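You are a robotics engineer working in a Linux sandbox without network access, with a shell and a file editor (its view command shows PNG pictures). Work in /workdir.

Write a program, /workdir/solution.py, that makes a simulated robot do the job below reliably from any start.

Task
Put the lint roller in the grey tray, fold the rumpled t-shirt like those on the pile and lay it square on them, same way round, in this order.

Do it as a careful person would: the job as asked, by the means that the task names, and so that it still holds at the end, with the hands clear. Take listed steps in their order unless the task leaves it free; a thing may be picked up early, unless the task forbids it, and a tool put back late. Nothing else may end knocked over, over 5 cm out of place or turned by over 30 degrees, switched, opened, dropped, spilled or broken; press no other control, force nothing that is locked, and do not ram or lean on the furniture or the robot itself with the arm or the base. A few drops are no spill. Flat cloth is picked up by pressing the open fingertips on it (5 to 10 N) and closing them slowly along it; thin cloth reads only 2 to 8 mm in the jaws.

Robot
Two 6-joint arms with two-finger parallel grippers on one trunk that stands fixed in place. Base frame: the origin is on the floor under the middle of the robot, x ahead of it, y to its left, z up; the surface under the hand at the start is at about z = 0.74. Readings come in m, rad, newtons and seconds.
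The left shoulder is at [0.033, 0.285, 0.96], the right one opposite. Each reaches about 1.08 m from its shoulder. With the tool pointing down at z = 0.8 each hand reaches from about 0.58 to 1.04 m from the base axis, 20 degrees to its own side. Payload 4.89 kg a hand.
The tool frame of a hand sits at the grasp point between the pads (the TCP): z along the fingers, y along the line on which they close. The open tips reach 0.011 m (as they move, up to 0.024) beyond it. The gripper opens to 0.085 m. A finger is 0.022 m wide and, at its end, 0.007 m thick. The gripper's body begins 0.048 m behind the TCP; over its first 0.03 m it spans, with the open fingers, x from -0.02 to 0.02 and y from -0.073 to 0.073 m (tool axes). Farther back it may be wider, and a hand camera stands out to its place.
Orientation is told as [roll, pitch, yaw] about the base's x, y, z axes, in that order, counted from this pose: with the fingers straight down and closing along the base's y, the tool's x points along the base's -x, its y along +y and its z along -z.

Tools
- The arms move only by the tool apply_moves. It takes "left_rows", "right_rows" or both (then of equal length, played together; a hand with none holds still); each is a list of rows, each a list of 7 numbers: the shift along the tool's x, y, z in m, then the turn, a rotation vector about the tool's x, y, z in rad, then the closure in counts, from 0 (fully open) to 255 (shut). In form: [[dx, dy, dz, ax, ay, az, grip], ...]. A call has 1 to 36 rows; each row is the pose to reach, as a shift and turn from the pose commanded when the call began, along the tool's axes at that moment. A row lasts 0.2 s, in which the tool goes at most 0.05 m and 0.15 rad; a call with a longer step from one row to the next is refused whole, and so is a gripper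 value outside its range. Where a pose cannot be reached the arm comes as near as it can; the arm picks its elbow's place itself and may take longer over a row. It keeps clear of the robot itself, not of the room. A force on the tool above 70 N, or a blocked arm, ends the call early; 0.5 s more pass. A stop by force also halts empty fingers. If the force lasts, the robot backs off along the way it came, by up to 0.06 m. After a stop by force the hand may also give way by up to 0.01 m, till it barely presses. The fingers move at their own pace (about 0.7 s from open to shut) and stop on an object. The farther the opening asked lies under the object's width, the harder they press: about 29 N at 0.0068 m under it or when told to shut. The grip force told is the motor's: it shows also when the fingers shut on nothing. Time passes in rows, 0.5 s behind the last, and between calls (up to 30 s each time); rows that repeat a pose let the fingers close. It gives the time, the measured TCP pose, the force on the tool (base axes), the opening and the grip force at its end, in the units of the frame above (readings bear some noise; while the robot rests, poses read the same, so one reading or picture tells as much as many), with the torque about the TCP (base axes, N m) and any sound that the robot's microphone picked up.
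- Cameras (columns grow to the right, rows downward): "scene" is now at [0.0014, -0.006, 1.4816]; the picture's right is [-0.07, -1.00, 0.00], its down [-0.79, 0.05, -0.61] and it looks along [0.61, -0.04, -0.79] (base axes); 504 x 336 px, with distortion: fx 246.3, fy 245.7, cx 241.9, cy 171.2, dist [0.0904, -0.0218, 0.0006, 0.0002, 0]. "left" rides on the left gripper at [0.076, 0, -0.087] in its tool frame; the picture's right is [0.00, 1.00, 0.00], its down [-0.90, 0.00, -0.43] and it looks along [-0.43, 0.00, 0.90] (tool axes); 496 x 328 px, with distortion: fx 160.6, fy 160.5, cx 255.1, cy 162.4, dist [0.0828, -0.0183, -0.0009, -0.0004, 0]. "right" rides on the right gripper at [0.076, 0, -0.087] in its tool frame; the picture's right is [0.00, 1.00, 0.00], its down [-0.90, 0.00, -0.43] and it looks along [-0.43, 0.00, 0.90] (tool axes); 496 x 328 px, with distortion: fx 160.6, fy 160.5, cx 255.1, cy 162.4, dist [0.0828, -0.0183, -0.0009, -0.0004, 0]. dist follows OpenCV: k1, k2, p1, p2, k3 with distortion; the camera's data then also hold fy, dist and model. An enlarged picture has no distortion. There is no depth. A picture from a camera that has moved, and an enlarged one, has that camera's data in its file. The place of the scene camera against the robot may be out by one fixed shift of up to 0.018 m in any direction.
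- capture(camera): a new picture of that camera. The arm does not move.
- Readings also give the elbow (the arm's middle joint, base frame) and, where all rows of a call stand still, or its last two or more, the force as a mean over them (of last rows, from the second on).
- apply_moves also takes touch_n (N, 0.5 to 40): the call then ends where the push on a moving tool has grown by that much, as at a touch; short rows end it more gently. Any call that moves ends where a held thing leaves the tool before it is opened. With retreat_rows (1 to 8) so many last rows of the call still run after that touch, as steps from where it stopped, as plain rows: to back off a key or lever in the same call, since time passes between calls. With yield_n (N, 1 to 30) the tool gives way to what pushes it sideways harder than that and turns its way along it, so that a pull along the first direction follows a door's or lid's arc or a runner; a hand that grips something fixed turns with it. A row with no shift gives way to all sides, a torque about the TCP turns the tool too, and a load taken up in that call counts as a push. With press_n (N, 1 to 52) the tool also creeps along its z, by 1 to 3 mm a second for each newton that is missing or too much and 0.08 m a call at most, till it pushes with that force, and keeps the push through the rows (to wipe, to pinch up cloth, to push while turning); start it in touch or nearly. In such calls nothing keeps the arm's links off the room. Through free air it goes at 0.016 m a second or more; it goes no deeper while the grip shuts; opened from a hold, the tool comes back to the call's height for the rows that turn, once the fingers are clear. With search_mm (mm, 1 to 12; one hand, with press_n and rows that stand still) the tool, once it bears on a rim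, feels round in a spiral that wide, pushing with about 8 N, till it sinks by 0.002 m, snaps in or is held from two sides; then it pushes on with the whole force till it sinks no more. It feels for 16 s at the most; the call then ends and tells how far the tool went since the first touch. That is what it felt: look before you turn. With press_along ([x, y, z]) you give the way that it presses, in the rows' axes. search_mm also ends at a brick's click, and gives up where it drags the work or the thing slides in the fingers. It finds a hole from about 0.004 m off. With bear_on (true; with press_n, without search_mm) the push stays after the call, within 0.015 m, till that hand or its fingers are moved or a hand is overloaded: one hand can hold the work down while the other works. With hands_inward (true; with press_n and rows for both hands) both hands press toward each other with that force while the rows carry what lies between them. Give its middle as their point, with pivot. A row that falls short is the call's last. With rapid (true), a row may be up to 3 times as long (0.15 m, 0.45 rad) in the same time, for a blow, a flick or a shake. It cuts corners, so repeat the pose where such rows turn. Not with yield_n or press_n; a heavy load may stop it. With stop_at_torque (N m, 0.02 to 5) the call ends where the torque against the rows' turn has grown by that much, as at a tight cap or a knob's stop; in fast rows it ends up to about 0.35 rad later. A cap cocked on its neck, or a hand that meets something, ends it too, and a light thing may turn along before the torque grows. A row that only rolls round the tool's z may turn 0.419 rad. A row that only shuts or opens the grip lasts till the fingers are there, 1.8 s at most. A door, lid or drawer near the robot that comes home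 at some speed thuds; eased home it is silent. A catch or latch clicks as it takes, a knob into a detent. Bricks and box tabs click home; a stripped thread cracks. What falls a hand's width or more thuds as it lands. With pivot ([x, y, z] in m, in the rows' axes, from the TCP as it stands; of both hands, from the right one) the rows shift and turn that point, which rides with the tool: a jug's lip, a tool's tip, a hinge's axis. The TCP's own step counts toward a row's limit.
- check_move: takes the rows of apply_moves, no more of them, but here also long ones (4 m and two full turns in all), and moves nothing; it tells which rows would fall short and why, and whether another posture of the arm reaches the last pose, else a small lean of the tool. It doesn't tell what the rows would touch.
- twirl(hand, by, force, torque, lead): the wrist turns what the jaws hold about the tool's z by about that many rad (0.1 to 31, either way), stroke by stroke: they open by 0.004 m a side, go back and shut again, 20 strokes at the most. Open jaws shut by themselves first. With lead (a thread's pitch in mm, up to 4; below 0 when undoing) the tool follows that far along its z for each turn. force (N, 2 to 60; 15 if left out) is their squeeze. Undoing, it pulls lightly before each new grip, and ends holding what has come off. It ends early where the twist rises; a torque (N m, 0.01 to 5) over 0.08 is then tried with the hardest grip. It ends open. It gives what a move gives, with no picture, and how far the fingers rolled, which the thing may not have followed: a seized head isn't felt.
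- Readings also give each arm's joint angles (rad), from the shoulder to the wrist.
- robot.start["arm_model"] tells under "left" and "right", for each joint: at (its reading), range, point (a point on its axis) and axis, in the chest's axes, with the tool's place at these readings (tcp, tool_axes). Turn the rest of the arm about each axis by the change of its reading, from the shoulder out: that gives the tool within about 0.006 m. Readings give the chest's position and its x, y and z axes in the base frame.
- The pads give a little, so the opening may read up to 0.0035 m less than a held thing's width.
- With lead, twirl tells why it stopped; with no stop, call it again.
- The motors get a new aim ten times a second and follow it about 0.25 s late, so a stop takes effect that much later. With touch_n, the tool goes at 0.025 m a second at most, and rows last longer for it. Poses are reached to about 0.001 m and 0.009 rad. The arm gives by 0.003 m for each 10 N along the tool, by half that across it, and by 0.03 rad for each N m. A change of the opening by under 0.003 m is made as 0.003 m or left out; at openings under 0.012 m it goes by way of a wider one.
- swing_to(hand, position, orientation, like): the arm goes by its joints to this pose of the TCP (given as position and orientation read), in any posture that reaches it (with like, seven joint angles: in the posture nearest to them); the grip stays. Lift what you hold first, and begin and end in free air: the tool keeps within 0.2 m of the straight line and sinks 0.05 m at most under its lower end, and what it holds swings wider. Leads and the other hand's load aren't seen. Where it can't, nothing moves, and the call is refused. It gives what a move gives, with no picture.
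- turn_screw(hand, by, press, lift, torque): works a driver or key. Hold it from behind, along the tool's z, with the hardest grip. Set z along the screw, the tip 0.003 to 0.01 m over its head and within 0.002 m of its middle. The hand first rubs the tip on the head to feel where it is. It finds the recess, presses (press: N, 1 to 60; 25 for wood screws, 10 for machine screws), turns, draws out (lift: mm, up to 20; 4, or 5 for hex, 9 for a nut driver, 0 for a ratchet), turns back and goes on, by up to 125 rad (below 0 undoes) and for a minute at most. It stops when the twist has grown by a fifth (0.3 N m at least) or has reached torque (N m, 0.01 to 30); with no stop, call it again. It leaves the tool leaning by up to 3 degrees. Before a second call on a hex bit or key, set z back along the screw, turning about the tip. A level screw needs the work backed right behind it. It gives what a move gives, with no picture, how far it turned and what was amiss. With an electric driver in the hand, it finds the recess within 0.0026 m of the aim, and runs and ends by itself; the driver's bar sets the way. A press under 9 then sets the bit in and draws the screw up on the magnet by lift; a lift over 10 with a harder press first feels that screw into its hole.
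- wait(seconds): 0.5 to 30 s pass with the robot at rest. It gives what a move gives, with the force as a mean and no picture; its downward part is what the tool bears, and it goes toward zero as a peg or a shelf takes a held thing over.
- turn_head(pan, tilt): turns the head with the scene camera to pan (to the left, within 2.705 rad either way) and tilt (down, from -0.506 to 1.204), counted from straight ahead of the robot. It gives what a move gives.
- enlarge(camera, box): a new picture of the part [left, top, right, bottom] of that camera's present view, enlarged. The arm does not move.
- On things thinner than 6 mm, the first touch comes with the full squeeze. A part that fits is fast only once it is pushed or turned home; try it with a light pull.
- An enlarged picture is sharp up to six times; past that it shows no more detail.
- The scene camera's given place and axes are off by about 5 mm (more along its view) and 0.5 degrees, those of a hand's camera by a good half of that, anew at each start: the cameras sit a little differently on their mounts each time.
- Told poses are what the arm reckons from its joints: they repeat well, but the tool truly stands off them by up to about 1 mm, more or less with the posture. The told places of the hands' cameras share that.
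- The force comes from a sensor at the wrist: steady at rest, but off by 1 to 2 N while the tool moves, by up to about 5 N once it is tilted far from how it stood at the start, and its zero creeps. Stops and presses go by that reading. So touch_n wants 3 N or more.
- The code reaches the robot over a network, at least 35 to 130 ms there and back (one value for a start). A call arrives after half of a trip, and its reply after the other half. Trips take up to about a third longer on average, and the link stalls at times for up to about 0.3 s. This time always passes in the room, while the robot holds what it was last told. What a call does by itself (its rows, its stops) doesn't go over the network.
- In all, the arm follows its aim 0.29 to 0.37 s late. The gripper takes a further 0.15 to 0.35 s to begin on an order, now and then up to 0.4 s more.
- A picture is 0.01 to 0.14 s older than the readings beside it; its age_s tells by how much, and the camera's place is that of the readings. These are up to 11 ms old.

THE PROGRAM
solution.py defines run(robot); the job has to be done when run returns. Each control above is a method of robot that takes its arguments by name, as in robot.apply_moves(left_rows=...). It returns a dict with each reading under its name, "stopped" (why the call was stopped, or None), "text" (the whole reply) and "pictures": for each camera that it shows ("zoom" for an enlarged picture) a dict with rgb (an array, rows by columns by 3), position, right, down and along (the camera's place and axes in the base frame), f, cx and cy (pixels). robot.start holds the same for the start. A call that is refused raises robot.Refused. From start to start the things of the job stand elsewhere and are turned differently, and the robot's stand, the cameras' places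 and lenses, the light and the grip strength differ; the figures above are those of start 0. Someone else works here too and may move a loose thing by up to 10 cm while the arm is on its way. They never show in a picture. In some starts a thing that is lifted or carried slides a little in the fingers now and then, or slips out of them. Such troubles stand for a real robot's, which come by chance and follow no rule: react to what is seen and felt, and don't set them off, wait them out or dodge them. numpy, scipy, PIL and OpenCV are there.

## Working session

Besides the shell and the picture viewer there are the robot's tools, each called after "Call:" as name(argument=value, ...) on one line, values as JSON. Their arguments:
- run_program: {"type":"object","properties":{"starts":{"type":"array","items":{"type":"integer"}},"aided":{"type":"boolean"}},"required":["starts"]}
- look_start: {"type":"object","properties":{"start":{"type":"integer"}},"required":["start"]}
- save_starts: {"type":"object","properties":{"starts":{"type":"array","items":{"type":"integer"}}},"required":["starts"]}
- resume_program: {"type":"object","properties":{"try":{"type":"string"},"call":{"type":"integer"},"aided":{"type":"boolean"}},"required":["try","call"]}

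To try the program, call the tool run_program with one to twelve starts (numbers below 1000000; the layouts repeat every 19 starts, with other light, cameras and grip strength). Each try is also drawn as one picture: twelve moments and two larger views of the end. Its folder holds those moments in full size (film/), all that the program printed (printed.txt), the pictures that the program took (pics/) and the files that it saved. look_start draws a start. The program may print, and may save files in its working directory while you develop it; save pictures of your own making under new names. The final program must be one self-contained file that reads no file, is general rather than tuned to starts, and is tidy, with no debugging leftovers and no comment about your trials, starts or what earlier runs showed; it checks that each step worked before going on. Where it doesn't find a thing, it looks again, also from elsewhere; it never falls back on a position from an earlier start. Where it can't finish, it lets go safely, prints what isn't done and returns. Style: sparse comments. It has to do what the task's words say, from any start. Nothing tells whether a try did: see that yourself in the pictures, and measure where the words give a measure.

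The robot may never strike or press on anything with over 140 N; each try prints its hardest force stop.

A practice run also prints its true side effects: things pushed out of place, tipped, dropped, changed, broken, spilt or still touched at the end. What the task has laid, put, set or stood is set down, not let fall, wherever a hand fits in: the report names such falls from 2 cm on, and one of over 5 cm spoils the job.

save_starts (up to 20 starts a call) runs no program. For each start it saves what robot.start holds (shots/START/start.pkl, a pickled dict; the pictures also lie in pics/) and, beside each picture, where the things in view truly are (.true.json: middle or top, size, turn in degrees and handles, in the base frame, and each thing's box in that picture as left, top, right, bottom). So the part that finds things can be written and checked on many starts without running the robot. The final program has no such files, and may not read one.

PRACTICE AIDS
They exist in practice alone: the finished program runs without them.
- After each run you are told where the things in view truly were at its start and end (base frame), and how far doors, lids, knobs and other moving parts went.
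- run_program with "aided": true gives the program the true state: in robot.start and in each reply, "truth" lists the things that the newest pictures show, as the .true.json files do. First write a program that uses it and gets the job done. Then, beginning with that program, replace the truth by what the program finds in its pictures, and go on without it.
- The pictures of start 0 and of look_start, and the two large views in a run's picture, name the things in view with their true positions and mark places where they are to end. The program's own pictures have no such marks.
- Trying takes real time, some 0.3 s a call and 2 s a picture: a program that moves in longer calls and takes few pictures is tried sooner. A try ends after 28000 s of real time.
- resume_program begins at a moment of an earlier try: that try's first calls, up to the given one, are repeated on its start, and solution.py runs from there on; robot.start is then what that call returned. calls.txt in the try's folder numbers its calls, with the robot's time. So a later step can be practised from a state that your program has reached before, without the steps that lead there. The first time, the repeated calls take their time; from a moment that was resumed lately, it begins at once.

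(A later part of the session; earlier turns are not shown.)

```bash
        for h, arm in self.hands.arm.items():
            for lean, flip, ahead in itertools.product(np.arange(-0.6, 0.61, 0.05), (0, np.pi), (0, np.pi)):
                yaw, turn = wrap(roller.yaw + flip), wrap(self.tray.yaw + ahead - roller.yaw)
                if abs(yaw) > 2.2 or abs(yaw + turn) > 2.9:
                    continue
                spot = at(self.tray.centre + BALANCE * along(roller.yaw + turn), grip[2] + TRAY_FLOOR)
                options.append((abs(lean) + 0.2 * abs(turn) + 0.1 * abs(yaw), h, tool(yaw, lean), spot, tool(yaw + turn, lean), turn))
        for _, h, R, spot, laid, turn in sorted(options, key=lambda option: option[0]):
            if all(self.hands.arm[h].reaches(p + dz * UP, pose) for p, pose in ((grip, R), (spot, laid)) for dz in (0, 0.12)):
                return h, grip, R, spot, laid, roller.yaw + turn
        raise Trouble('the lint roller is out of reach')

    def carry_roller(self, roller):
        """One try at taking the roller and laying it in the tray."""
        hands = self.hands
        h, grip, R, spot, laid, yaw = self.roller_plan(roller)
        opening = 0.068 if norm(roller.centre - self.tray.centre) < 0.15 else OPEN
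        self.roller_yaw = roller.yaw
        self.go(Leg({h: Goal(grip + 0.16 * UP, R, opening), OTHER[h]: self.rest(OTHER[h])}, FAST))
        try:
            self.go(Leg({h: Goal(grip + 0.06 * UP)}))
            top = Map(self.grid, [self.picture(h)], self.z + ROLL)
            roll = self.grid.fill(Box(roller.place(ROLL_MIDDLE, 0), 0.085, 0.03, roller.yaw).corners()) & top.seen
            if roll.any() and np.mean(abs(top.tint[roll]) < 0.14) < 0.7:
                raise Trouble('the lint roller is no longer there')
            self.go(Leg({h: Goal(grip)}, 0.005), touch_n=6)
            self.go(Leg({h: Goal(opening=SHUT)}))
            note('roller gap', hands.gap(h), hands.p[h]) #D
            if abs(hands.gap(h) - 2 * ROLL) > 0.008:
                raise Trouble('the fingers are not on the roll')
            above = self.z + 0.15
            self.go(Leg({h: Goal(at(grip, above))}, 0.03), Leg({h: Goal(at(spot, above), laid)}), Leg({h: Goal(spot + 0.035 * UP)}, 0.03))
            self.roller_yaw = yaw
            self.go(Leg({h: Goal(spot - 0.003 * UP)}, 0.004), touch_n=4)
        finally:
            self.go(Leg({h: Goal(opening=0.066)}), Leg({h: Goal(at(hands.p[h], self.z + 0.2))}))
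        if h == 'right':
            self.go(Leg(right=self.rest(h), pace=FAST))

    def stow_roller(self):
        roller = self.see_tray()
        near = (self.tray.centre + 2 * self.pile.centre) / 3
        for _ in range(7):
            if roller is not None and self.in_tray(roller):
                return
            roller = roller or self.search(self.roller_anywhere, self.z + ROLL, near)
            if roller is None:
                raise Trouble('the lint roller is not in sight')
            note('roller', roller.centre, np.degrees(roller.yaw)) #D
            near = roller.centre
            try:
                self.carry_roller(roller)
            except Trouble as trouble:
                print('Trying the lint roller again:', trouble)
                note('TROUBLE', trouble) #D
                self.go(Leg(right=self.over('right', (near[0], min(near[1], self.tray.centre[1] - 0.4)), 0.42),
                            left=self.rest('left'), pace=FAST))
            roller = self.see_tray()
        if roller is None or not self.in_tray(roller):
            raise Trouble('the lint roller is not in the tray')

    def slide_tray(self, goal):
        """Take the tray by its left wall, beside the roller's handle, and slide it to that place."""
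        hands = self.hands
        for _ in range(3):
            shift = goal - self.tray.centre
            if norm(shift) < 0.025:
                return
            grip = at(self.tray.place(-0.03 * np.cos(self.roller_yaw - self.tray.yaw), self.tray.width / 2 - 0.004), self.z + 0.036)
            R = self.hands.arm['left'].lean_to_reach(grip + at(shift, 0), tool(self.tray.yaw), 0.5)
            if R is None:
                break
            self.go(Leg(left=Goal(grip + 0.09 * UP, R, 0.03), pace=FAST), Leg(left=Goal(grip + 0.025 * UP)))
            if not self.go(Leg(left=Goal(grip), pace=0.005), touch_n=6):
                self.go(Leg(left=Goal(opening=SHUT)))
                note('tray gap', hands.gap('left')) #D
                if 0.0015 < hands.gap('left') < 0.01:
                    self.go(Leg(left=Goal(grip + at(shift, 0)), pace=0.02))
                    self.tray.centre = self.tray.centre + shift
            self.go(Leg(left=Goal(opening=0.025)), Leg(left=Goal(hands.p['left'] + 0.12 * UP)))
            self.see_tray()
        if norm(goal - self.tray.centre) > 0.04:
            raise Trouble('the tray does not slide to its place')
E
sed -i 's/^import numpy as np$/import itertools\n\nimport numpy as np/' src/a_geom.py
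python3 - <<'E'
p='/workdir/src/d_find.py'; s=open(p).read()
s=s.replace("> 0.0045:\n            return None","> 0.005:\n            return None")
s=s.replace('''    def sharpest_tip(self):''','''    def folded(self, collar):
        """The box of a folded shirt, from its back end to the collar's tips."""
        if collar is None:
            return None
        box = fit_box(self.outline, collar.yaw)
        front, back = box.local(collar.centre)[0], -box.length / 2
        if abs(wrap(box.yaw - collar.yaw)) > 0.3 or box.width > 0.34:
            return None
        return Box(box.place((front + back) / 2, 0), front - back, box.width, box.yaw)

    def sides(self, box, stations):
        """How far the cloth reaches to the left and to the right of the box's axis at these places along it."""
        left = across(along(box.yaw))
        return np.array([[box.local(self.edge(box.place(ahead, 0), way * left))[1] for ahead in stations] for way in (1, -1)])

    def proud(self, box):
        """How far the cloth sticks out of that box."""
        return float((abs(box.local(self.outline)) - (box.length / 2, box.width / 2)).max())

    def sharpest_tip(self):''')
open(p,'w').write(s)
E
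cat > src/f_cloth.py <<'E'


# ---------------------------------------------------------------- handling cloth

INWARD = {'left': -np.pi / 2, 'right': np.pi / 2}
THIN, DOUBLE, THICK = 0.0034, 0.007, 0.011


class ClothHands(Bench):
    """Ways to take, hang and lay cloth."""

    def stances(self, h, xy, yaw, z, play):
        """Poses whose shut fingertips touch that place, the most upright and least turned first."""
        arm = self.hands.arm[h]
        outward = wrap(heading(xy - arm.base[:2]) - yaw, np.pi)
        turns = np.linspace(0, np.clip(outward, -play, play), 1 + int(min(abs(outward), play) / 0.1))
        for turn, lean in sorted(itertools.product(turns, np.arange(-14, 15) * 0.05), key=lambda t: 2 * abs(t[0]) + abs(t[1])):
            R = tool(yaw + turn, lean)
            p = at(xy - 0.008 * R[:2, 2], z + fingertip_depth(R, SHUT))
            if arm.reaches(p, R) and arm.reaches(p + 0.08 * UP, R):
                yield 2 * abs(turn) + abs(lean), p, R

    def stand(self, grips, z, play):
        """A pose for each grip, such that the arms keep clear of each other."""
        hands = self.hands
        options = [list(itertools.islice(self.stances(h, xy, yaw, z, play), 24)) for h, (xy, yaw) in grips.items()]
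        for choice in sorted(itertools.product(*options), key=lambda choice: sum(option[0] for option in choice)):
            poses = {h: option[1:] for h, option in zip(grips, choice)}
            if all(hands.clearance({h: (poses[h][0] + dz * UP, poses[h][1]) if h in poses else (hands.p[h], hands.R[h])
                                    for h in HANDS}) > 0.003 for dz in (0, 0.08)):
                return poses
        raise Trouble('the shirt cannot be reached there')

    def pinch(self, grips, opening, span=0.05, play=0.3, z=None, heap=False):
        """Press on the cloth and gather it. The jaws stop short of shut: a full squeeze knots the layers."""
        hands = self.hands
        poses = self.stand(grips, self.z if z is None else z, play)
        raised = {h: 0.4 * (opening - THIN) for h in grips}

        def pressing(width, up=0.0):
            rise = tip_length(width) - tip_length(SHUT) + up
            return {h: Goal(p + (rise + raised[h]) * UP, opening=width) for h, (p, _) in poses.items()}
        self.go(Leg({h: Goal(p + (0.17 if heap else 0.08) * UP, R, span) for h, (p, R) in poses.items()}, FAST))
        idle = {h: hands.force(h)[2] for h in grips}
        if heap:
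            self.go(Leg(pressing(span, 0.05)))
            self.go(Leg(pressing(span), 0.005), touch_n=9)
            raised = {h: raised[h] + hands.p[h][2] - pressing(span)[h].p[2] for h in grips}
        else:
            self.go(Leg(pressing(span, 0.02)), Leg(pressing(span), 0.008))
        push = {h: hands.force(h)[2] - idle[h] for h in grips}
        raised = {h: max(raised[h] + 0.00035 * np.clip(push[h] - 7.5, -7, 25), -0.002) for h in grips}
        widths = np.linspace(span, opening, 1 + int(round((span - opening) / 0.009)))[1:]
        self.go(*[Leg(pressing(width)) for width in widths[:-1]], Leg(pressing(opening, 0.0015)),
                Leg(pressing(opening, 0.005)))
        note('pinch', {h: (grips[h][0], push[h], 1000 * raised[h], 1000 * hands.gap(h), hands.squeeze(h), hands.force(h)[2] - idle[h]) for h in grips}) #D
        for lift in (0.012, 0.04):
            self.tighten(grips)
            self.go(Leg({h: Goal(hands.p[h] + lift * UP) for h in grips}, 0.02))
        self.tighten(grips)
        self.check_hold(*grips)

    def tighten(self, which):
        hands = self.hands
        for _ in range(2):
            loose = {h: min(hands.opening[h], hands.gap(h)) - 0.0033 for h in which if hands.squeeze(h) < 5}
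            loose = {h: Goal(opening=max(opening, SHUT)) for h, opening in loose.items() if opening > -0.0003}
            if not loose:
                return
            self.go(Leg(loose))
            note('tightened', {h: (1000 * hands.opening[h], 1000 * hands.gap(h), hands.squeeze(h)) for h in loose}) #D

    def check_hold(self, *which):
        note('hold', {h: (1000 * self.hands.gap(h), self.hands.squeeze(h)) for h in which}) #D
        for h in which:
            if not self.hands.holds(h):
                raise Trouble(f'the {h} hand does not hold the shirt')

    def at_tip(self, h, tip, inward, inset=0.018):
        """A grip just inside a tip of the outline that closes across the tip."""
        middle = 0.5 * INWARD[h]
        return tip + inset * inward, middle + wrap(heading(inward) - middle, np.pi)

    def abreast(self, line, ahead, height, pace=0.048, turn=INWARD, lean=0.0, skew=0.0):
        """Both hands side by side, the line's width apart, at that place along its heading."""
        leaning = rotation(-lean * at(across(along(line.yaw)), 0))
        return Leg({h: Goal(at(line.place(ahead + SIDE[h] * skew, SIDE[h] * line.width / 2), self.z + height),
                            leaning @ tool(line.yaw + turn[h])) for h in HANDS}, pace)

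    def tauten(self, line, ahead, height, tension, most):
        """Draw the hands apart till the cloth between them pulls with that force."""
        hands = self.hands

        def pull():
            return (hands.force('right') - hands.force('left'))[:2] @ across(along(line.yaw)) / 2
        self.go(self.abreast(line, ahead, height))
        self.check_hold(*HANDS)
        slack, felt = pull(), 0.0
        while line.width < most:
            line.width += np.clip((tension - felt) / 90, 0.008, 0.025)
            self.go(self.abreast(line, ahead, height))
            felt = pull() - slack
            note('taut', line.width, felt, hands.squeeze('left'), hands.squeeze('right')) #D
            if felt > tension - 0.3:
                return
        raise Trouble('the shirt does not come taut between the hands')

    def let_go(self, which, way):
        """Open a little and stroke the held edge down flat."""
        p, step = dict(self.hands.p), at(way, 0)
        self.go(Leg({h: Goal(p[h] + 0.012 * step + 0.002 * UP, opening=0.03) for h in which}, rows=3),
                Leg({h: Goal(p[h] + 0.045 * step + 0.004 * UP) for h in which}, 0.02),
                Leg({h: Goal(p[h] + 0.03 * step + 0.1 * UP) for h in which}))

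    def room(self):
        """The right and left bounds of the free part of the table."""
        return self.pile.corners()[:, 1].max(), self.tray.corners()[:, 1].min()

    def centred(self, right, left):
        """The y nearest to the robot's middle that leaves that much room on either side."""
        low, high = self.room()
        return np.clip(0.0, low + right, high - left) if low + right < high - left else (low + right + high - left) / 2

    def see_shirt(self, pictures):
        """The shirt is where every picture that shows a place shows cloth there."""
        grid = self.grid
        free = self.on_table(grid, 0.002) & ~grid.fill(self.pile.corners(0.016)) & ~grid.fill(self.tray.corners())
        tops = [Map(grid, [picture], self.z + 0.006) for picture in pictures]
        cloth = [top.cloth(free) for top in tops]
        mask = np.any(cloth, 0) & ~np.any([top.seen & ~c for top, c in zip(tops, cloth)], 0)
        top = Map(grid, pictures, self.z + 0.006)
        save('top', top.rgb) #D
        note('truth', true_shirt() and (true_shirt()['own_corners'], true_shirt()['neck'], true_shirt()['lies_open'], true_shirt()['top_z'])) #D
        parts = grid.blobs(mask, 0.004)
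        return Shirt(top, ndimage.binary_fill_holes(parts[0])) if parts else None

    def look(self, place):
        """The shirt as the free hands' cameras see it from above."""
        near, far = self.table[:2]
        if self.hands.holds('left'):
            self.go(Leg(right=self.over('right', place + (-0.06, -0.08), 0.45), pace=FAST))
            return self.see_shirt([self.picture('right')])
        for x, y in (place, (near + 0.25, np.mean(self.room())), (near + 0.3, self.room()[0]), (near + 0.3, self.room()[1] - 0.2)):
            goals = {h: self.over(h, (min(x, 0.8), y + 0.21 * SIDE[h]), 0.42) for h in HANDS}
            self.go(Leg({h: Goal(goal.p, tool(INWARD[h]), OPEN) for h, goal in goals.items()}, FAST))
            pictures = [self.picture(h) for h in HANDS]
            seen = find_table(Map(self.grid, pictures, self.z))
            if seen is not None and seen[0] < near:
                self.table = (seen[0], *self.table[1:])
            shirt = self.see_shirt(pictures)
            if shirt is not None:
                return shirt
        raise Trouble('the shirt is not in sight')

    def take_lowest(self, h):
        """Hang the shirt from this hand, trail its lower end on the table and take that with the other."""
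        other, hands = OTHER[h], self.hands
        right, left = self.room()
        x = max(self.table[0] + 0.2, 0.55)
        y = max(right + 0.12, -0.12) if h == 'left' else min(max(right + 0.42, 0.1), left - 0.12)
        while hands.arm[h].lean_to_reach(np.array([x, y, self.z + 0.84]), tool()) is None:
            x, y = x - 0.005, y + 0.02 * SIDE[h]
        self.go(Leg({h: Goal(at(hands.p[h], self.z + 0.3))}),
                Leg({h: Goal((x, y, self.z + 0.84), tool()), other: self.rest(other)}), Leg({h: Goal()}, rows=2))
        self.check_hold(h)
        note('hang', hands.p[h], true_shirt() and (true_shirt()['own_corners'], true_shirt()['neck'])) #D
        self.go(Leg({h: Goal((x, y + 0.44 * SIDE[h], self.z + 0.42)), other: self.over(other, (x + 0.03, y), 0.33)}))
        for attempt in range(3):
            self.check_hold(h)
            shirt = self.see_shirt([self.picture(other)])
            ends = [] if shirt is None else shirt.outline[(hands.p[h][1] - shirt.outline[:, 1]) * SIDE[h] > 0.1]
            if len(ends):
                tip = ends[np.argmax(np.linalg.norm(ends - hands.p[h][:2], axis=1))]
                try:
                    return self.pinch({other: self.at_tip(other, tip, shirt.inward(tip), 0.018 + 0.008 * attempt)}, THIN, play=1.6)
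                except Trouble as trouble:
                    print('Trying the lower end again:', trouble)
                    note('TROUBLE', trouble) #D
            self.go(Leg({other: Goal(hands.p[other] + 0.03 * UP, opening=0.05)}),
                    Leg({h: Goal(hands.p[h] - 0.05 * UP), other: self.over(other, (x + 0.03, y), 0.33)}))
        raise Trouble('the lower end of the shirt could not be taken')

    def put_down(self, h):
        """This hand lays its end down and lets go, while the other holds on."""
        hands = self.hands
        x, y = hands.p[h][0], min(hands.p[OTHER[h]][1] + 0.35 * SIDE[h], self.room()[1] - 0.1)
        self.go(Leg({h: Goal((x, y, self.z + 0.1))}), Leg({h: Goal((x, y, self.z + 0.09), opening=0.05)}, rows=2),
                Leg({h: Goal((x, y + 0.05 * SIDE[h], self.z + 0.25))}))

    def lay_out(self, y, yaw, length, depth, tension):
        """Stretch the shirt between the hands and drag it away from the robot onto the table."""
        hands = self.hands
        near, far = self.table[:2]
        line = Box((min(near + depth + 0.16, far - 0.14), y), 0, length, yaw)
        while any(hands.arm[h].lean_to_reach(goal.p, goal.R, 0.75) is None
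                  for h, goal in self.abreast(line, 0.045, 0.045).goals.items()):
            line.centre[0] -= 0.01
        begin = max(-depth - 0.16, (0.33 + length / 2 * abs(np.sin(yaw)) - line.centre[0]) / np.cos(yaw))
        most, line.width = length + 0.14, length - 0.09
        self.go(Leg({h: Goal(at(hands.p[h], max(hands.p[h][2], self.z + 0.22))) for h in HANDS}))
        self.tauten(line, max(begin, near + 0.08 - line.centre[0]), depth + 0.1, tension, most)
        self.picture('scene') #D
        legs = [self.abreast(line, begin, depth + 0.03), self.abreast(line, -0.14, 0.1), self.abreast(line, 0, 0.055, 0.03)]
        line.width -= 0.01 * tension + 0.01
        self.go(*legs, self.abreast(line, 0, 0.042))
        self.check_hold(*HANDS)
        return line

    def put_all_down(self):
        """Whatever is still held is laid on the free part of the table; the hands end open and raised."""
        hands = self.hands
        holding = [h for h in HANDS if hands.holds(h)]
        right, left = self.room()
        x, y = max(self.table[0] + 0.25, 0.55), self.centred(0.3, 0.2)
        self.go(Leg({h: Goal(hands.p[h] + 0.03 * UP, opening=None if h in holding else 0.05) for h in HANDS}))
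        if any(hands.p[h][2] > self.z + 0.16 or hands.p[h][1] < right for h in holding):
            height = max([hands.p[h][2] for h in holding] + [self.z + 0.55])
            apart = 0.12 * (len(holding) - 1)
            self.go(Leg({h: Goal(at(hands.p[h], max(hands.p[h][2], self.z + 0.3))) for h in HANDS}),
                    Leg({h: Goal((x - 0.05, y + SIDE[h] * apart, height), tool()) if h in holding else self.rest(h) for h in HANDS}),
                    Leg({h: Goal((x + 0.08, y + SIDE[h] * (apart + 0.06), self.z + 0.12)) for h in holding}))
        elif holding:
            self.go(Leg({h: Goal(at(hands.p[h], self.z + 0.045)) for h in holding}))
        self.go(Leg({h: Goal(opening=0.05) for h in HANDS}),
                Leg({h: Goal(at(hands.p[h], max(hands.p[h][2], self.z + 0.25))) for h in HANDS}))
E
cat > src/g_fold.py <<'E'


# ---------------------------------------------------------------- the job

class Job(ClothHands):
    def turned_lay(self):
        """On the robot's left, cloth is laid turned to that side, so that the arms need not cross."""
        return float(np.clip(np.mean(self.room()) - 0.12, 0, 0.27))

    def shake_out(self, shirt):
        """Each lowest point of the hanging shirt is an outer corner: take two in turn and lay it out by them."""
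        tip = shirt.sharpest_tip()
        grip = {h: self.at_tip(h, tip, shirt.inward(tip)) for h in HANDS}
        h = 'left' if next(self.stances('left', *grip['left'], self.z, 1.6), None) else 'right'
        self.go(Leg({OTHER[h]: self.rest(OTHER[h])}, FAST))
        self.pinch({h: grip[h]}, 0.0045, play=1.6, heap=True)
        self.take_lowest(h)
        self.put_down(h)
        self.take_lowest(OTHER[h])
        line = self.lay_out(self.centred(0.38, 0.38), self.turned_lay(), 0.8, 0.44, 1.7)
        self.let_go(['right'] if KEEP else HANDS, along(line.yaw))
        return line.place(-0.2, 0)

    def near_side(self, shirt, collar):
        """Which side is toward the robot, its hem corner, and the hands for the hem and the shoulder."""
        side = np.sign(np.sin(collar.yaw))
        ahead, left = collar.local(shirt.outline).T
        corner = shirt.outline[np.argmax(side * left - ahead)]
        if norm(corner - collar.place(-SHIRT_LENGTH, side * SHIRT_WIDTH / 2)) > 0.16:
            return None
        return (side, corner, *HANDS[::-int(side)])

    def turn_over(self, shirt, collar):
        """Take the near side by hem and shoulder and lay it out as the far side."""
        side, corner, hem, shoulder = self.near_side(shirt, collar)
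        inward = -along(collar.yaw + side * 0.48)
        edge = shirt.edge(collar.place(top_edge(0.2), side * 0.2) + 0.06 * inward, -inward)
        grips = {shoulder: self.at_tip(shoulder, edge, inward, 0.02)}
        if not self.hands.holds(hem):
            grips[hem] = self.at_tip(hem, corner, shirt.inward(corner), INSET)
        self.pinch(grips, THIN, play=1.6)
        line = self.lay_out(self.centred(0.36 - 0.04 * side, 0.36 + 0.04 * side), 0.0, 0.58, 0.56, TENSION)
        self.let_go(HANDS, along(line.yaw))
        return line.place(-0.25, 0.03 * side)

    def fold_sides(self, shirt, collar):
        """Lift the shirt by its near fold line and lay it down so that both sides fold under."""
        side, corner, hem, shoulder = self.near_side(shirt, collar)
        width, axis = self.home.width, along(collar.yaw)
        top = shirt.edge(collar.place(-0.12, side * (width / 2 + 0.003)), axis)
        around = shirt.outline[abs(np.linalg.norm(shirt.outline - corner, axis=1) - (SHIRT_WIDTH - width + TAPER) / 2) < 0.004]
        bottom = around[np.argmin(side * collar.local(around)[:, 1])]
        inward = unit(top - bottom)
        spots = {hem: bottom + 0.03 * inward, shoulder: top - 0.028 * inward}
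        yaw = heading(spots['left'] - spots['right']) - np.pi / 2
        self.pinch({h: (spots[h], yaw + INWARD[h]) for h in HANDS}, THIN, span=0.055)

        yaw, length = self.turned_lay(), norm(spots['left'] - spots['right'])
        x = max(self.table[0] + 0.075, 0.47) + 0.31 * np.sin(yaw)
        line = Box((x, self.centred(0.37 - 0.02 * side, 0.37 + 0.02 * side + width * np.sin(yaw))), 0, length - 0.02, yaw)
        self.go(Leg({h: Goal(at(spots[h], self.z + 0.15)) for h in HANDS}))
        self.tauten(line, 0.05, 0.56, FOLD_TENSION, 0.7)
        self.picture('scene') #D
        last = width - 0.275
        skew = -side * TAPER * SKEW
        legs = [self.abreast(line, 0.07 + 2 * last, 0.505), self.abreast(line, 0.29 + 2 * last, 0.285, 0.035),
                self.abreast(line, 0.02, 0.058, 0.035, skew=skew), self.abreast(line, 0, 0.045, 0.02, skew=skew)]
        line.width -= 0.01 * FOLD_TENSION
        self.go(*legs, self.abreast(line, 0, 0.033, 0.02, skew=skew))
        self.check_hold(*HANDS)
        note('line', line.centre, line.width, np.degrees(line.yaw)) #D
        self.let_go(HANDS, -along(yaw))
        return line.place(0.11, 0.03 * side)

    def strip_fault(self, shirt, strip):
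        """What keeps this strip from making a neat package, or None."""
        fold = strip.length / 2 - self.home.length
        run = np.arange(0, min(self.home.length - 0.06, strip.length - self.home.length - 0.02), 0.02)
        upper, lower = shirt.sides(strip, fold + run), shirt.sides(strip, fold - run)
        widths, proud = upper[0] - upper[1], (abs(lower) - abs(upper)).max()
        note('strip', strip.centre, strip.length, np.degrees(strip.yaw), 'upper', upper[:, ::3], 'lower', lower[:, ::3], 'width', widths.min(), widths.mean(), widths.max(), 'proud', proud, 'print', shirt.printed and strip.local(shirt.print_at)) #D
        if not shirt.printed:
            return 'its front is not on top'
        if abs(widths.mean() - self.home.width) > 0.05:
            return 'its width is off'
        return None

    def pile_goal(self):
        """The nearest place for the pile at which both hands reach its far corners."""
        pile, (near, *_) = self.home, self.table
        room = max(pile.centre[0] - pile.length / 2 - near - 0.02, 0)
        for _, slide, pull in sorted((slide + 2 * pull, slide, pull) for slide in np.arange(0, 0.56, 0.02)
                                     for pull in np.linspace(0, min(0.2 * slide, room), 3)):
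            goal = Box(pile.centre + (-pull, slide), pile.length, pile.width, pile.yaw)
            if (slide == 0 or slide > 0.05) and self.within_reach(goal, 0.6):
                return goal
        raise Trouble('the pile is out of reach')

    def within_reach(self, box, lean):
        goals = self.abreast(Box(box.centre, 0, box.width - 0.04, box.yaw), box.length / 2, 0.42).goals
        return all(self.hands.arm[h].lean_to_reach(goal.p, goal.R, lean) is not None for h, goal in goals.items())

    def drape(self, target, apart, height, turn, lean, back):
        """Lay the hanging halves from the target's far edge to its near one; the hands end that far short of it."""
        line, half = Box(target.centre, 0, apart + STRETCH, target.yaw), target.length / 2
        self.go(self.abreast(line, half + 0.005, height + target.length + 0.045, turn=turn, lean=lean), Leg(left=Goal(), rows=2))
        self.check_hold(*HANDS)
        self.picture('scene') #D
        legs = [self.abreast(line, half + 0.012, height + target.length + 0.005, 0.03, turn, lean),
                self.abreast(line, back - half + 0.02, height + 0.06, 0.035, turn, lean)]
        line.width = apart
        self.go(*legs, self.abreast(line, back - half, height + 0.038, 0.02, turn, lean))
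        self.check_hold(*HANDS)

    def halve(self, shirt, strip):
        """Lift the strip across its middle, turn it collar away and lay it down beside the pile's place."""
        fold = strip.length / 2 - self.home.length - LONGER
        left, right = shirt.sides(strip, fold + np.array([-0.02, 0, 0.02])).mean(1)
        line = Box(strip.place(fold, (left + right) / 2), 0, left - right - 0.04, strip.yaw)
        turn = dict.fromkeys(HANDS, -np.sign(strip.yaw) * np.pi / 2)
        self.pinch({h: (line.place(0, SIDE[h] * line.width / 2), line.yaw + turn[h]) for h in HANDS}, DOUBLE, span=0.055)
        self.go(self.abreast(line, 0, 0.41, turn=turn))

        y = min(max(self.pile_goal().corners()[:, 1].max() + 0.22, 0.0), self.room()[1] - 0.17)
        target = Box((max(self.table[0] + 0.05, 0.46) + self.home.length / 2, y), self.home.length, 0, 0.0)
        way = target.place(target.length / 2, 0) - line.centre
        self.go(*[self.abreast(Box(line.centre + u * u * way, 0, line.width, (1 - u) * line.yaw), 0, 0.41, turn=turn)
                  for u in (0.2, 0.4, 0.6, 0.8)])
        self.drape(target, line.width, 0.0, turn, 0.0, 0.018)
        note('target', target.centre) #D
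        self.let_go(HANDS, (-1, 0))
        return target.centre

    def package_fault(self, shirt, package):
        note('package', package.centre, package.length, package.width, np.degrees(package.yaw), 'proud', shirt.proud(package), 'sides', shirt.sides(package, np.linspace(-0.15, 0.1, 6)), 'print', shirt.printed and package.local(shirt.print_at), 'collar', package.local(shirt.collar(0.11).centre)) #D
        if not shirt.printed:
            return 'its front is not on top'
        return None

    def take_package(self, package, z):
        """Take both corners of the fold edge. Returns the line between the hands, their lean and their inset."""
        hands = self.hands
        line = Box(package.place(-package.length / 2, 0), 0, package.width - 0.05, package.yaw)
        if not SCOOP:
            self.pinch({h: (line.place(0.006, SIDE[h] * line.width / 2), line.yaw + INWARD[h]) for h in HANDS}, THICK, z=z)
            return line, 0.0, 0.018
        lean, span = 0.8, 0.045
        R = self.abreast(line, 0, 0, lean=lean).goals['left'].R
        level = z - self.z + fingertip_depth(R, span) - 0.0005

        def leg(ahead, height, opening, pace=0.048):
            leg = self.abreast(line, ahead, height, pace, lean=lean)
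            for goal in leg.goals.values():
                goal.opening = opening
            return leg
        self.go(leg(-0.025, level + 0.1, span, FAST))
        self.go(leg(-0.025, level + 0.015, span), leg(-0.022, level, span, 0.006))
        note('scoop', {h: hands.force(h) for h in HANDS}) #D
        self.go(leg(0.013, level, span, 0.01), leg(0.013, level - 0.004, 0.028), leg(0.013, level - 0.008, THICK + 0.003), Leg({h: Goal(opening=THICK) for h in HANDS}))
        note('scooped', {h: (1000 * hands.gap(h), hands.squeeze(h), hands.force(h)) for h in HANDS}) #D
        self.tighten(HANDS)
        self.go(leg(0.013, level + 0.05, None, 0.02))
        self.tighten(HANDS)
        self.check_hold(*HANDS)
        return line, lean, 0.013

    def lay_on_pile(self, package):
        self.go(Leg(left=self.rest('left'), pace=FAST))
        goal = self.pile_goal()
        note('goal', goal.centre) #D
        for _ in range(4):
            if self.within_reach(self.pile, 0.85):
                break
            self.push_pile(goal, self.pile_z)
        else:
            raise Trouble('the pile does not come within reach')
        line, lean, inset = self.take_package(package, self.z)
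        height = self.pile_z - self.z
        self.go(self.abreast(line, package.length / 2, height + package.length + 0.045, lean=lean))
        target = Box(self.pile.centre, package.length, package.width, self.pile.yaw)
        self.drape(target, line.width, height - (0.006 if lean else 0), INWARD, lean, inset)
        if lean:
            p, back = dict(self.hands.p), at(-along(target.yaw), 0)
            self.go(Leg({h: Goal(opening=0.035) for h in HANDS}), Leg({h: Goal(p[h] + 0.04 * back + 0.002 * UP) for h in HANDS}, 0.015),
                    Leg({h: Goal(p[h] + 0.06 * back + 0.12 * UP) for h in HANDS}))
        else:
            self.let_go(HANDS, -along(target.yaw))
        self.go(Leg(left=self.rest('left'), pace=FAST))
        under = self.pile
        seen = self.measure_pile(self.pile_z + 0.016)
        note('laid', under.local(self.pile.centre), self.pile.length, self.pile.width, np.degrees(self.pile.yaw - under.yaw), 'proud', seen.proud(under), true_shirt()) #D

    def fold_shirt(self):
        place = np.array([self.table[0] + 0.2, np.mean(self.room())])
        turns = 0
        for _ in range(STEPS):
            try:
                shirt = self.look(place)
                if shirt is None:
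                    raise Trouble('the shirt is not in sight')
                folded = shirt.folded(shirt.collar(0.11))
                collar = None if folded else shirt.collar(0.14)
                near = collar and self.near_side(shirt, collar)
                note('state', folded and (folded.length, folded.width), collar and (collar.centre, np.degrees(collar.yaw), shirt.cover(collar), shirt.miss), near, shirt.printed) #D
                if self.hands.holds('left') and not (near and norm(near[1] - self.hands.p['left'][:2]) < 0.15):
                    self.let_go(['left'], (1, 0))
                elif folded and folded.length < 0.45 and not self.package_fault(shirt, folded):
                    return self.lay_on_pile(folded)
                elif folded and folded.length > 0.55 and not self.strip_fault(shirt, folded):
                    place = self.halve(shirt, folded)
                elif near and shirt.printed and shirt.cover(collar) > 0.75:
                    place = self.fold_sides(shirt, collar)
                elif near and shirt.cover(collar) > 0.5 and turns < 4:
                    place, turns = self.turn_over(shirt, collar), turns + 1
                else:
                    if self.hands.now['clock'] > LIMIT: raise RuntimeError('late') #D
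                    place, turns = self.shake_out(shirt), 0
            except Trouble as trouble:
                print('Trying the shirt again:', trouble)
                note('TROUBLE', trouble) #D
                self.put_all_down()
                self.pile_home(self.pile_z)
        raise Trouble('the shirt is not folded')


def run(robot):
    job = Job(robot)
    job.survey()
    job.feel_pile()
    job.measure_pile(job.pile_z)
    job.home = job.pile
    job.stow_roller()
    tray_home = job.tray.centre.copy()
    job.slide_tray(np.array([tray_home[0], job.table[3] - 0.085]))
    job.fold_shirt()
    job.pile_home(job.pile_z + 0.016)
    job.go(Leg(right=job.rest('right'), pace=FAST))
    job.see_tray()
    job.slide_tray(tray_home)
E
cat > dev/p.py <<'E'
import os, re
START = int(re.search(r'start(\d+)', os.getcwd()).group(1)) if 'start' in os.getcwd() else 0
STEPS, LIMIT = 12, 170
TAPER, SKEW, STRETCH, LONGER = 0.022, 0.6, 0.012, 0.0
KEEP = START not in (0, 5, 6, 12, 7)
INSET = 0.013
TENSION = 2.5
FOLD_TENSION = 4.0 if START % 3 else 3.0
SCOOP = START in (0, 1, 3, 6, 9, 14, 17)
E
python3 - <<'E'
p='/workdir/dev/harness.py'; s=open(p).read()
s=s.replace("def keep(","def true_pile(): return _STATE.get('pile')\ndef keep(")
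s=s.replace("""    def _store(s, name, kw, o):
""","""    def _store(s, name, kw, o):
        if o.get('truth'): _STATE['pile'] = [(t['centre'], t['yaw']) for t in o['truth'] if t['name'].startswith('folded')]
""")
open(p,'w').write(s)
E
echo "def true_pile(): return None
def true_shirt(): return None" >> dev/lib.py; python3 dev/build.py dev/p.py
```

```text
(no output)
```

```bash
cd /workdir; ls; wc -l src/*.py dev/*.py; cat src/a_geom.py src/b_motion.py
```

```text
dev
pics
runs
shots
solution.py
src
src_old_011
start0
v
   139 src/a_geom.py
   139 src/b_motion.py
   117 src/c_view.py
   269 src/d_find.py
   305 src/e_job.py
   225 src/f_cloth.py
   239 src/g_fold.py
    80 dev/base0.py
     9 dev/build.py
    14 dev/e1.py
    19 dev/e2.py
    31 dev/e3.py
     9 dev/e4.py
    62 dev/e5.py
    15 dev/e6.py
    28 dev/e7.py
    26 dev/e8.py
    46 dev/fake.py
    78 dev/harness.py
    24 dev/kin.py
    39 dev/lib.py
    14 dev/mont.py
     9 dev/p.py
    11 dev/t1.py
    28 dev/t10.py
    17 dev/t11.py
    26 dev/t12.py
    16 dev/t2.py
    17 dev/t3.py
     8 dev/t4.py
    10 dev/t5.py
    28 dev/t6.py
    11 dev/t7.py
    19 dev/t8.py
    19 dev/t9.py
    47 dev/x.py
  2193 total
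"""Lint roller into the tray; then spread the t-shirt, fold it and lay it on the pile."""
import itertools

import numpy as np
import cv2
from scipy import ndimage, optimize
from scipy.spatial.transform import Rotation

HANDS = ('left', 'right')
SIDE = {'left': 1, 'right': -1}
OTHER = {'left': 'right', 'right': 'left'}
UP = np.array([0.0, 0.0, 1.0])
DOWNWARD = np.diag([-1.0, 1.0, -1.0])
OPEN, SHUT = 0.085, 0.0


class Trouble(Exception):
    """A step did not work out."""


# ---------------------------------------------------------------- geometry

def unit(v):
    v = np.asarray(v, float)
    return v / max(np.linalg.norm(v), 1e-9)


def norm(v):
    return float(np.linalg.norm(v))


def at(xy, z):
    return np.array([xy[0], xy[1], z], float)


def heading(v):
    return float(np.arctan2(v[1], v[0]))


def along(angle):
    return np.array([np.cos(angle), np.sin(angle)])


def across(v):
    return np.array([-v[1], v[0]])


def wrap(angle, period=2 * np.pi):
    return (angle + period / 2) % period - period / 2


def rotation(rotvec):
    return cv2.Rodrigues(np.asarray(rotvec, float))[0]


def rotvec(matrix):
    return Rotation.from_matrix(matrix).as_rotvec()


def tool(yaw=0.0, lean=0.0):
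    """Fingers down, turned by yaw, then leaning toward that heading about the closing line."""
    return rotation([0, 0, yaw]) @ rotation([0, -lean, 0]) @ DOWNWARD


def tip_length(opening):
    """How far the fingertips reach beyond the TCP."""
    return 0.024 - 0.057 * (1 - np.sqrt(1 - ((opening / 2 - 0.006) / 0.057) ** 2))


def fingertip_depth(R, opening):
    """How far below the TCP the fingertips' lowest edge lies."""
    return -tip_length(opening) * R[2, 2] + 0.011 * abs(R[2, 0]) + (opening / 2 + 0.007) * abs(R[2, 1])


class Arm:
    """Closed-form kinematics of one arm, elbow up."""

    def __init__(self, hand, start):
        model = start['arm_model'][hand]
        point = np.array(model['point']) + start['chest position']
        self.side = SIDE[hand]
        self.base = point[0]
        self.limits = np.array(model['range'])[[0, 1, 3, 4, 5, 6]]
        axis = np.array(model['axis'])

        def length(i, j):
            return norm(np.cross(point[j] - point[i], axis[i]))
        self.upper, self.fore = length(1, 3), length(3, 4)
        self.offset = abs((point[5] - point[0]) @ axis[1])
        tcp = np.array(model['tcp']) + start['chest position']
        self.hand = abs((tcp - point[5]) @ axis[6])
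        self.wrist = abs((point[6] - point[5]) @ axis[5])

    def solve(self, p, R):
        """Joint angles, the links' end points and the reach to spare; None if out of range."""
        z = R[:, 2]
        centre = p - self.hand * z - self.base
        out = centre[0] ** 2 + centre[1] ** 2 - self.offset ** 2
        if out < 0.005:
            return None
        out = np.sqrt(out)
        pan = heading(centre) + self.side * np.arctan2(self.offset, out)
        e, n = at(along(pan), 0), at(across(along(pan)), 0)
        sideways = self.side * (z @ n)
        if abs(sideways) > 0.93:
            return None
        phi = np.arctan2(-z[2], z @ e)
        w = np.sin(phi) * e + np.cos(phi) * UP
        a, b = out - self.wrist * np.sin(phi), centre[2] - self.wrist * np.cos(phi)
        spare = self.upper + self.fore - np.hypot(a, b)
        bend = (a * a + b * b - self.upper ** 2 - self.fore ** 2) / (2 * self.upper * self.fore)
        if abs(bend) > 0.998:
            return None
        elbow = np.arccos(bend)
        lift = np.arctan2(a, b) - np.arctan2(self.fore * np.sin(elbow), self.upper + self.fore * bend)
        x = R[:, 0]
        roll = np.arctan2(self.side * (x @ np.cross(z, w)), -x @ w)
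        q = np.array([-self.side * pan, lift, elbow, lift + elbow + np.pi / 2 - phi,
                      np.pi / 2 + np.arcsin(sideways), roll])
        if np.any(q < self.limits[:, 0] + 0.05) or np.any(q > self.limits[:, 1] - 0.05):
            return None
        joint = self.upper * (np.sin(lift) * e + np.cos(lift) * UP)
        inward = -self.side * self.offset * n
        chain = [inward, joint + inward, joint, a * e + b * UP, a * e + b * UP + inward, centre]
        return q, np.array(chain + [p - 0.03 * z - self.base]) + self.base, spare

    def reaches(self, p, R, spare=0.012):
        found = self.solve(p, R)
        return found is not None and found[2] >= spare

    def lean_to_reach(self, p, R, most=2.2):
        """R, leaning outward just as far as the reach needs."""
        axis = at(across(unit((p - self.base)[:2])), 0)
        for spare in (0.025, 0.008):
            for lean in np.arange(0, most + 0.01, 0.04):
                leaning = rotation(-lean * axis) @ R
                if self.reaches(p, leaning, spare):
                    return leaning
        return None


# ---------------------------------------------------------------- motion

class Goal:
    """Where a hand is to go; what is None stays. R leans by itself where the reach needs it."""

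    def __init__(self, p=None, R=None, opening=None):
        self.p = None if p is None else np.array(p, float)
        self.R, self.opening = R, opening


class Leg:
    """One straight stretch for one or both hands; pace is the longest step of a row."""

    def __init__(self, goals=None, pace=0.048, rows=1, **hands):
        self.goals, self.pace, self.rows = dict(goals or {}, **hands), pace, rows


FAST = 0.13
FREE_AIR = 0.85
LINK_RADII = (0.1, 0.07, 0.065, 0.056, 0.056, 0.056)


class Hands:
    def __init__(self, robot):
        self.robot = robot
        self.now = robot.start
        self.arm = {h: Arm(h, robot.start) for h in HANDS}
        self.p, self.R, self.opening = {}, {}, {}
        for h in HANDS:
            self.sync(h)
            self.opening[h] = OPEN if self.gap(h) > 0.02 else SHUT
        self.wanted = dict(self.R)

    def pose(self, h):
        turn = Rotation.from_euler('xyz', self.now[h + '_orientation']).as_matrix()
        return np.array(self.now[h + '_position'], float), turn @ DOWNWARD

    def sync(self, h):
        self.p[h], self.R[h] = self.pose(h)

    def gap(self, h):
        return self.now[h + '_opening']

    def squeeze(self, h):
        return self.now[h + '_finger_force']

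    def force(self, h):
        return np.array(self.now[h + '_force'], float)

    def holds(self, h):
        return self.squeeze(h) > 1.5 and self.gap(h) > 0.0012

    def clearance(self, poses):
        """The least room between the two arms at these poses."""
        balls = []
        for h in HANDS:
            found = self.arm[h].solve(*poses[h])
            if found is None:
                return -1.0
            balls.append(np.linspace(found[1][:-1], found[1][1:], 10, axis=1).reshape(-1, 3))
        radii = np.repeat(LINK_RADII, 10)
        return float((np.linalg.norm(balls[0][:, None] - balls[1], axis=2) - radii[:, None] - radii).min())

    def posture(self, wanted, fixed):
        """Poses that lean from those wanted just as far as the reach and the other arm need."""
        poses = dict(fixed)
        for h, (p, R) in wanted.items():
            poses[h] = (p, self.arm[h].lean_to_reach(p, R))
            if poses[h][1] is None:
                raise Trouble(f'the {h} hand cannot reach {np.round(p, 2)}')
        if not wanted or self.clearance(poses) >= 0:
            return poses
        for lean in np.arange(0.08, 0.7, 0.08):
            tries = [{**poses, h: (poses[h][0], rotation(lean * at(along(way), 0)) @ poses[h][1])}
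                     for h in wanted for way in np.arange(8) * np.pi / 4]
            best = max(tries, key=self.clearance)
            if self.clearance(best) >= 0:
                return best
        return poses

    def plan(self, legs):
        """Rows as absolute poses for each hand, and the orientations wanted at the end."""
        moving = [h for h in HANDS if any(h in leg.goals for leg in legs)]
        poses = {h: (self.p[h], self.R[h]) for h in HANDS}
        wanted, opening = dict(self.wanted), dict(self.opening)
        rows = {h: [] for h in moving}
        for leg in legs:
            goals = {h: leg.goals.get(h, Goal()) for h in moving}
            shift = {h: np.zeros(3) if goal.p is None else goal.p - poses[h][0] for h, goal in goals.items()}
            turn = {h: np.zeros(3) if goal.R is None else rotvec(wanted[h].T @ goal.R) for h, goal in goals.items()}
            widen = {h: 0 if goal.opening is None else goal.opening - opening[h] for h, goal in goals.items()}
            active = [h for h in moving if norm(shift[h]) + norm(turn[h]) > 1e-6]
            pieces = max(1, int(np.ceil(max(norm(shift[h]) for h in moving) / (8 * 0.048))))
            for _ in range(pieces):
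                for h in active:
                    wanted[h] = wanted[h] @ rotation(turn[h] / pieces)
                to = self.posture({h: (poses[h][0] + shift[h] / pieces, wanted[h]) for h in active}, poses)
                turns = {h: rotvec(poses[h][1].T @ to[h][1]) for h in moving}
                turn_pace = 0.14 if leg.pace <= 0.05 else 0.3
                count = max([leg.rows] + [int(np.ceil(max(norm(shift[h]) / pieces / leg.pace,
                                                           norm(turns[h]) / turn_pace))) for h in moving])
                for h in moving:
                    p, R = poses[h]
                    rows[h] += [(p + u * shift[h] / pieces, R @ rotation(u * turns[h]),
                                 opening[h] + u * widen[h] / pieces) for u in np.arange(1, count + 1) / count]
                    opening[h] += widen[h] / pieces
                poses = to
        return rows, wanted

    def go(self, *legs, **options):
        """Play the legs. Returns True where a touch that was asked for ended them."""
        rows, wanted = self.plan(legs)
        if any(leg.pace > 0.05 for leg in legs):
            options['rapid'] = True
        count = len(next(iter(rows.values())))
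        for first in range(0, count, 36):
            batch = {h: poses[first:first + 36] for h, poses in rows.items()}
            call = {h + '_rows': [[*map(float, self.R[h].T @ (p - self.p[h])), *map(float, rotvec(self.R[h].T @ R)),
                                   float(np.clip(255 * (1 - opening / OPEN), 0, 255))] for p, R, opening in poses]
                    for h, poses in batch.items()}
            try:
                self.now = self.robot.apply_moves(**call, **options)
            except self.robot.Refused as refusal:
                raise Trouble(f'a move was refused: {refusal}')
            short = 'out of reach' in self.now['text']
            for h, poses in batch.items():
                self.p[h], self.R[h], self.opening[h] = poses[-1]
                self.wanted[h] = wanted[h]
                off = norm(self.pose(h)[0] - self.p[h])
                if self.now['stopped'] or short or (off > 0.002 and self.p[h][2] > FREE_AIR):
                    self.sync(h)
                    short = short and (off > 0.01 or len(batch) > 1)
            if self.now['stopped'] and 'touch_n' in options and 'as was asked' in self.now['stopped']:
                return True
            if self.now['stopped'] or short:
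                raise Trouble(self.now['stopped'] or 'a move fell short')
        return False
```

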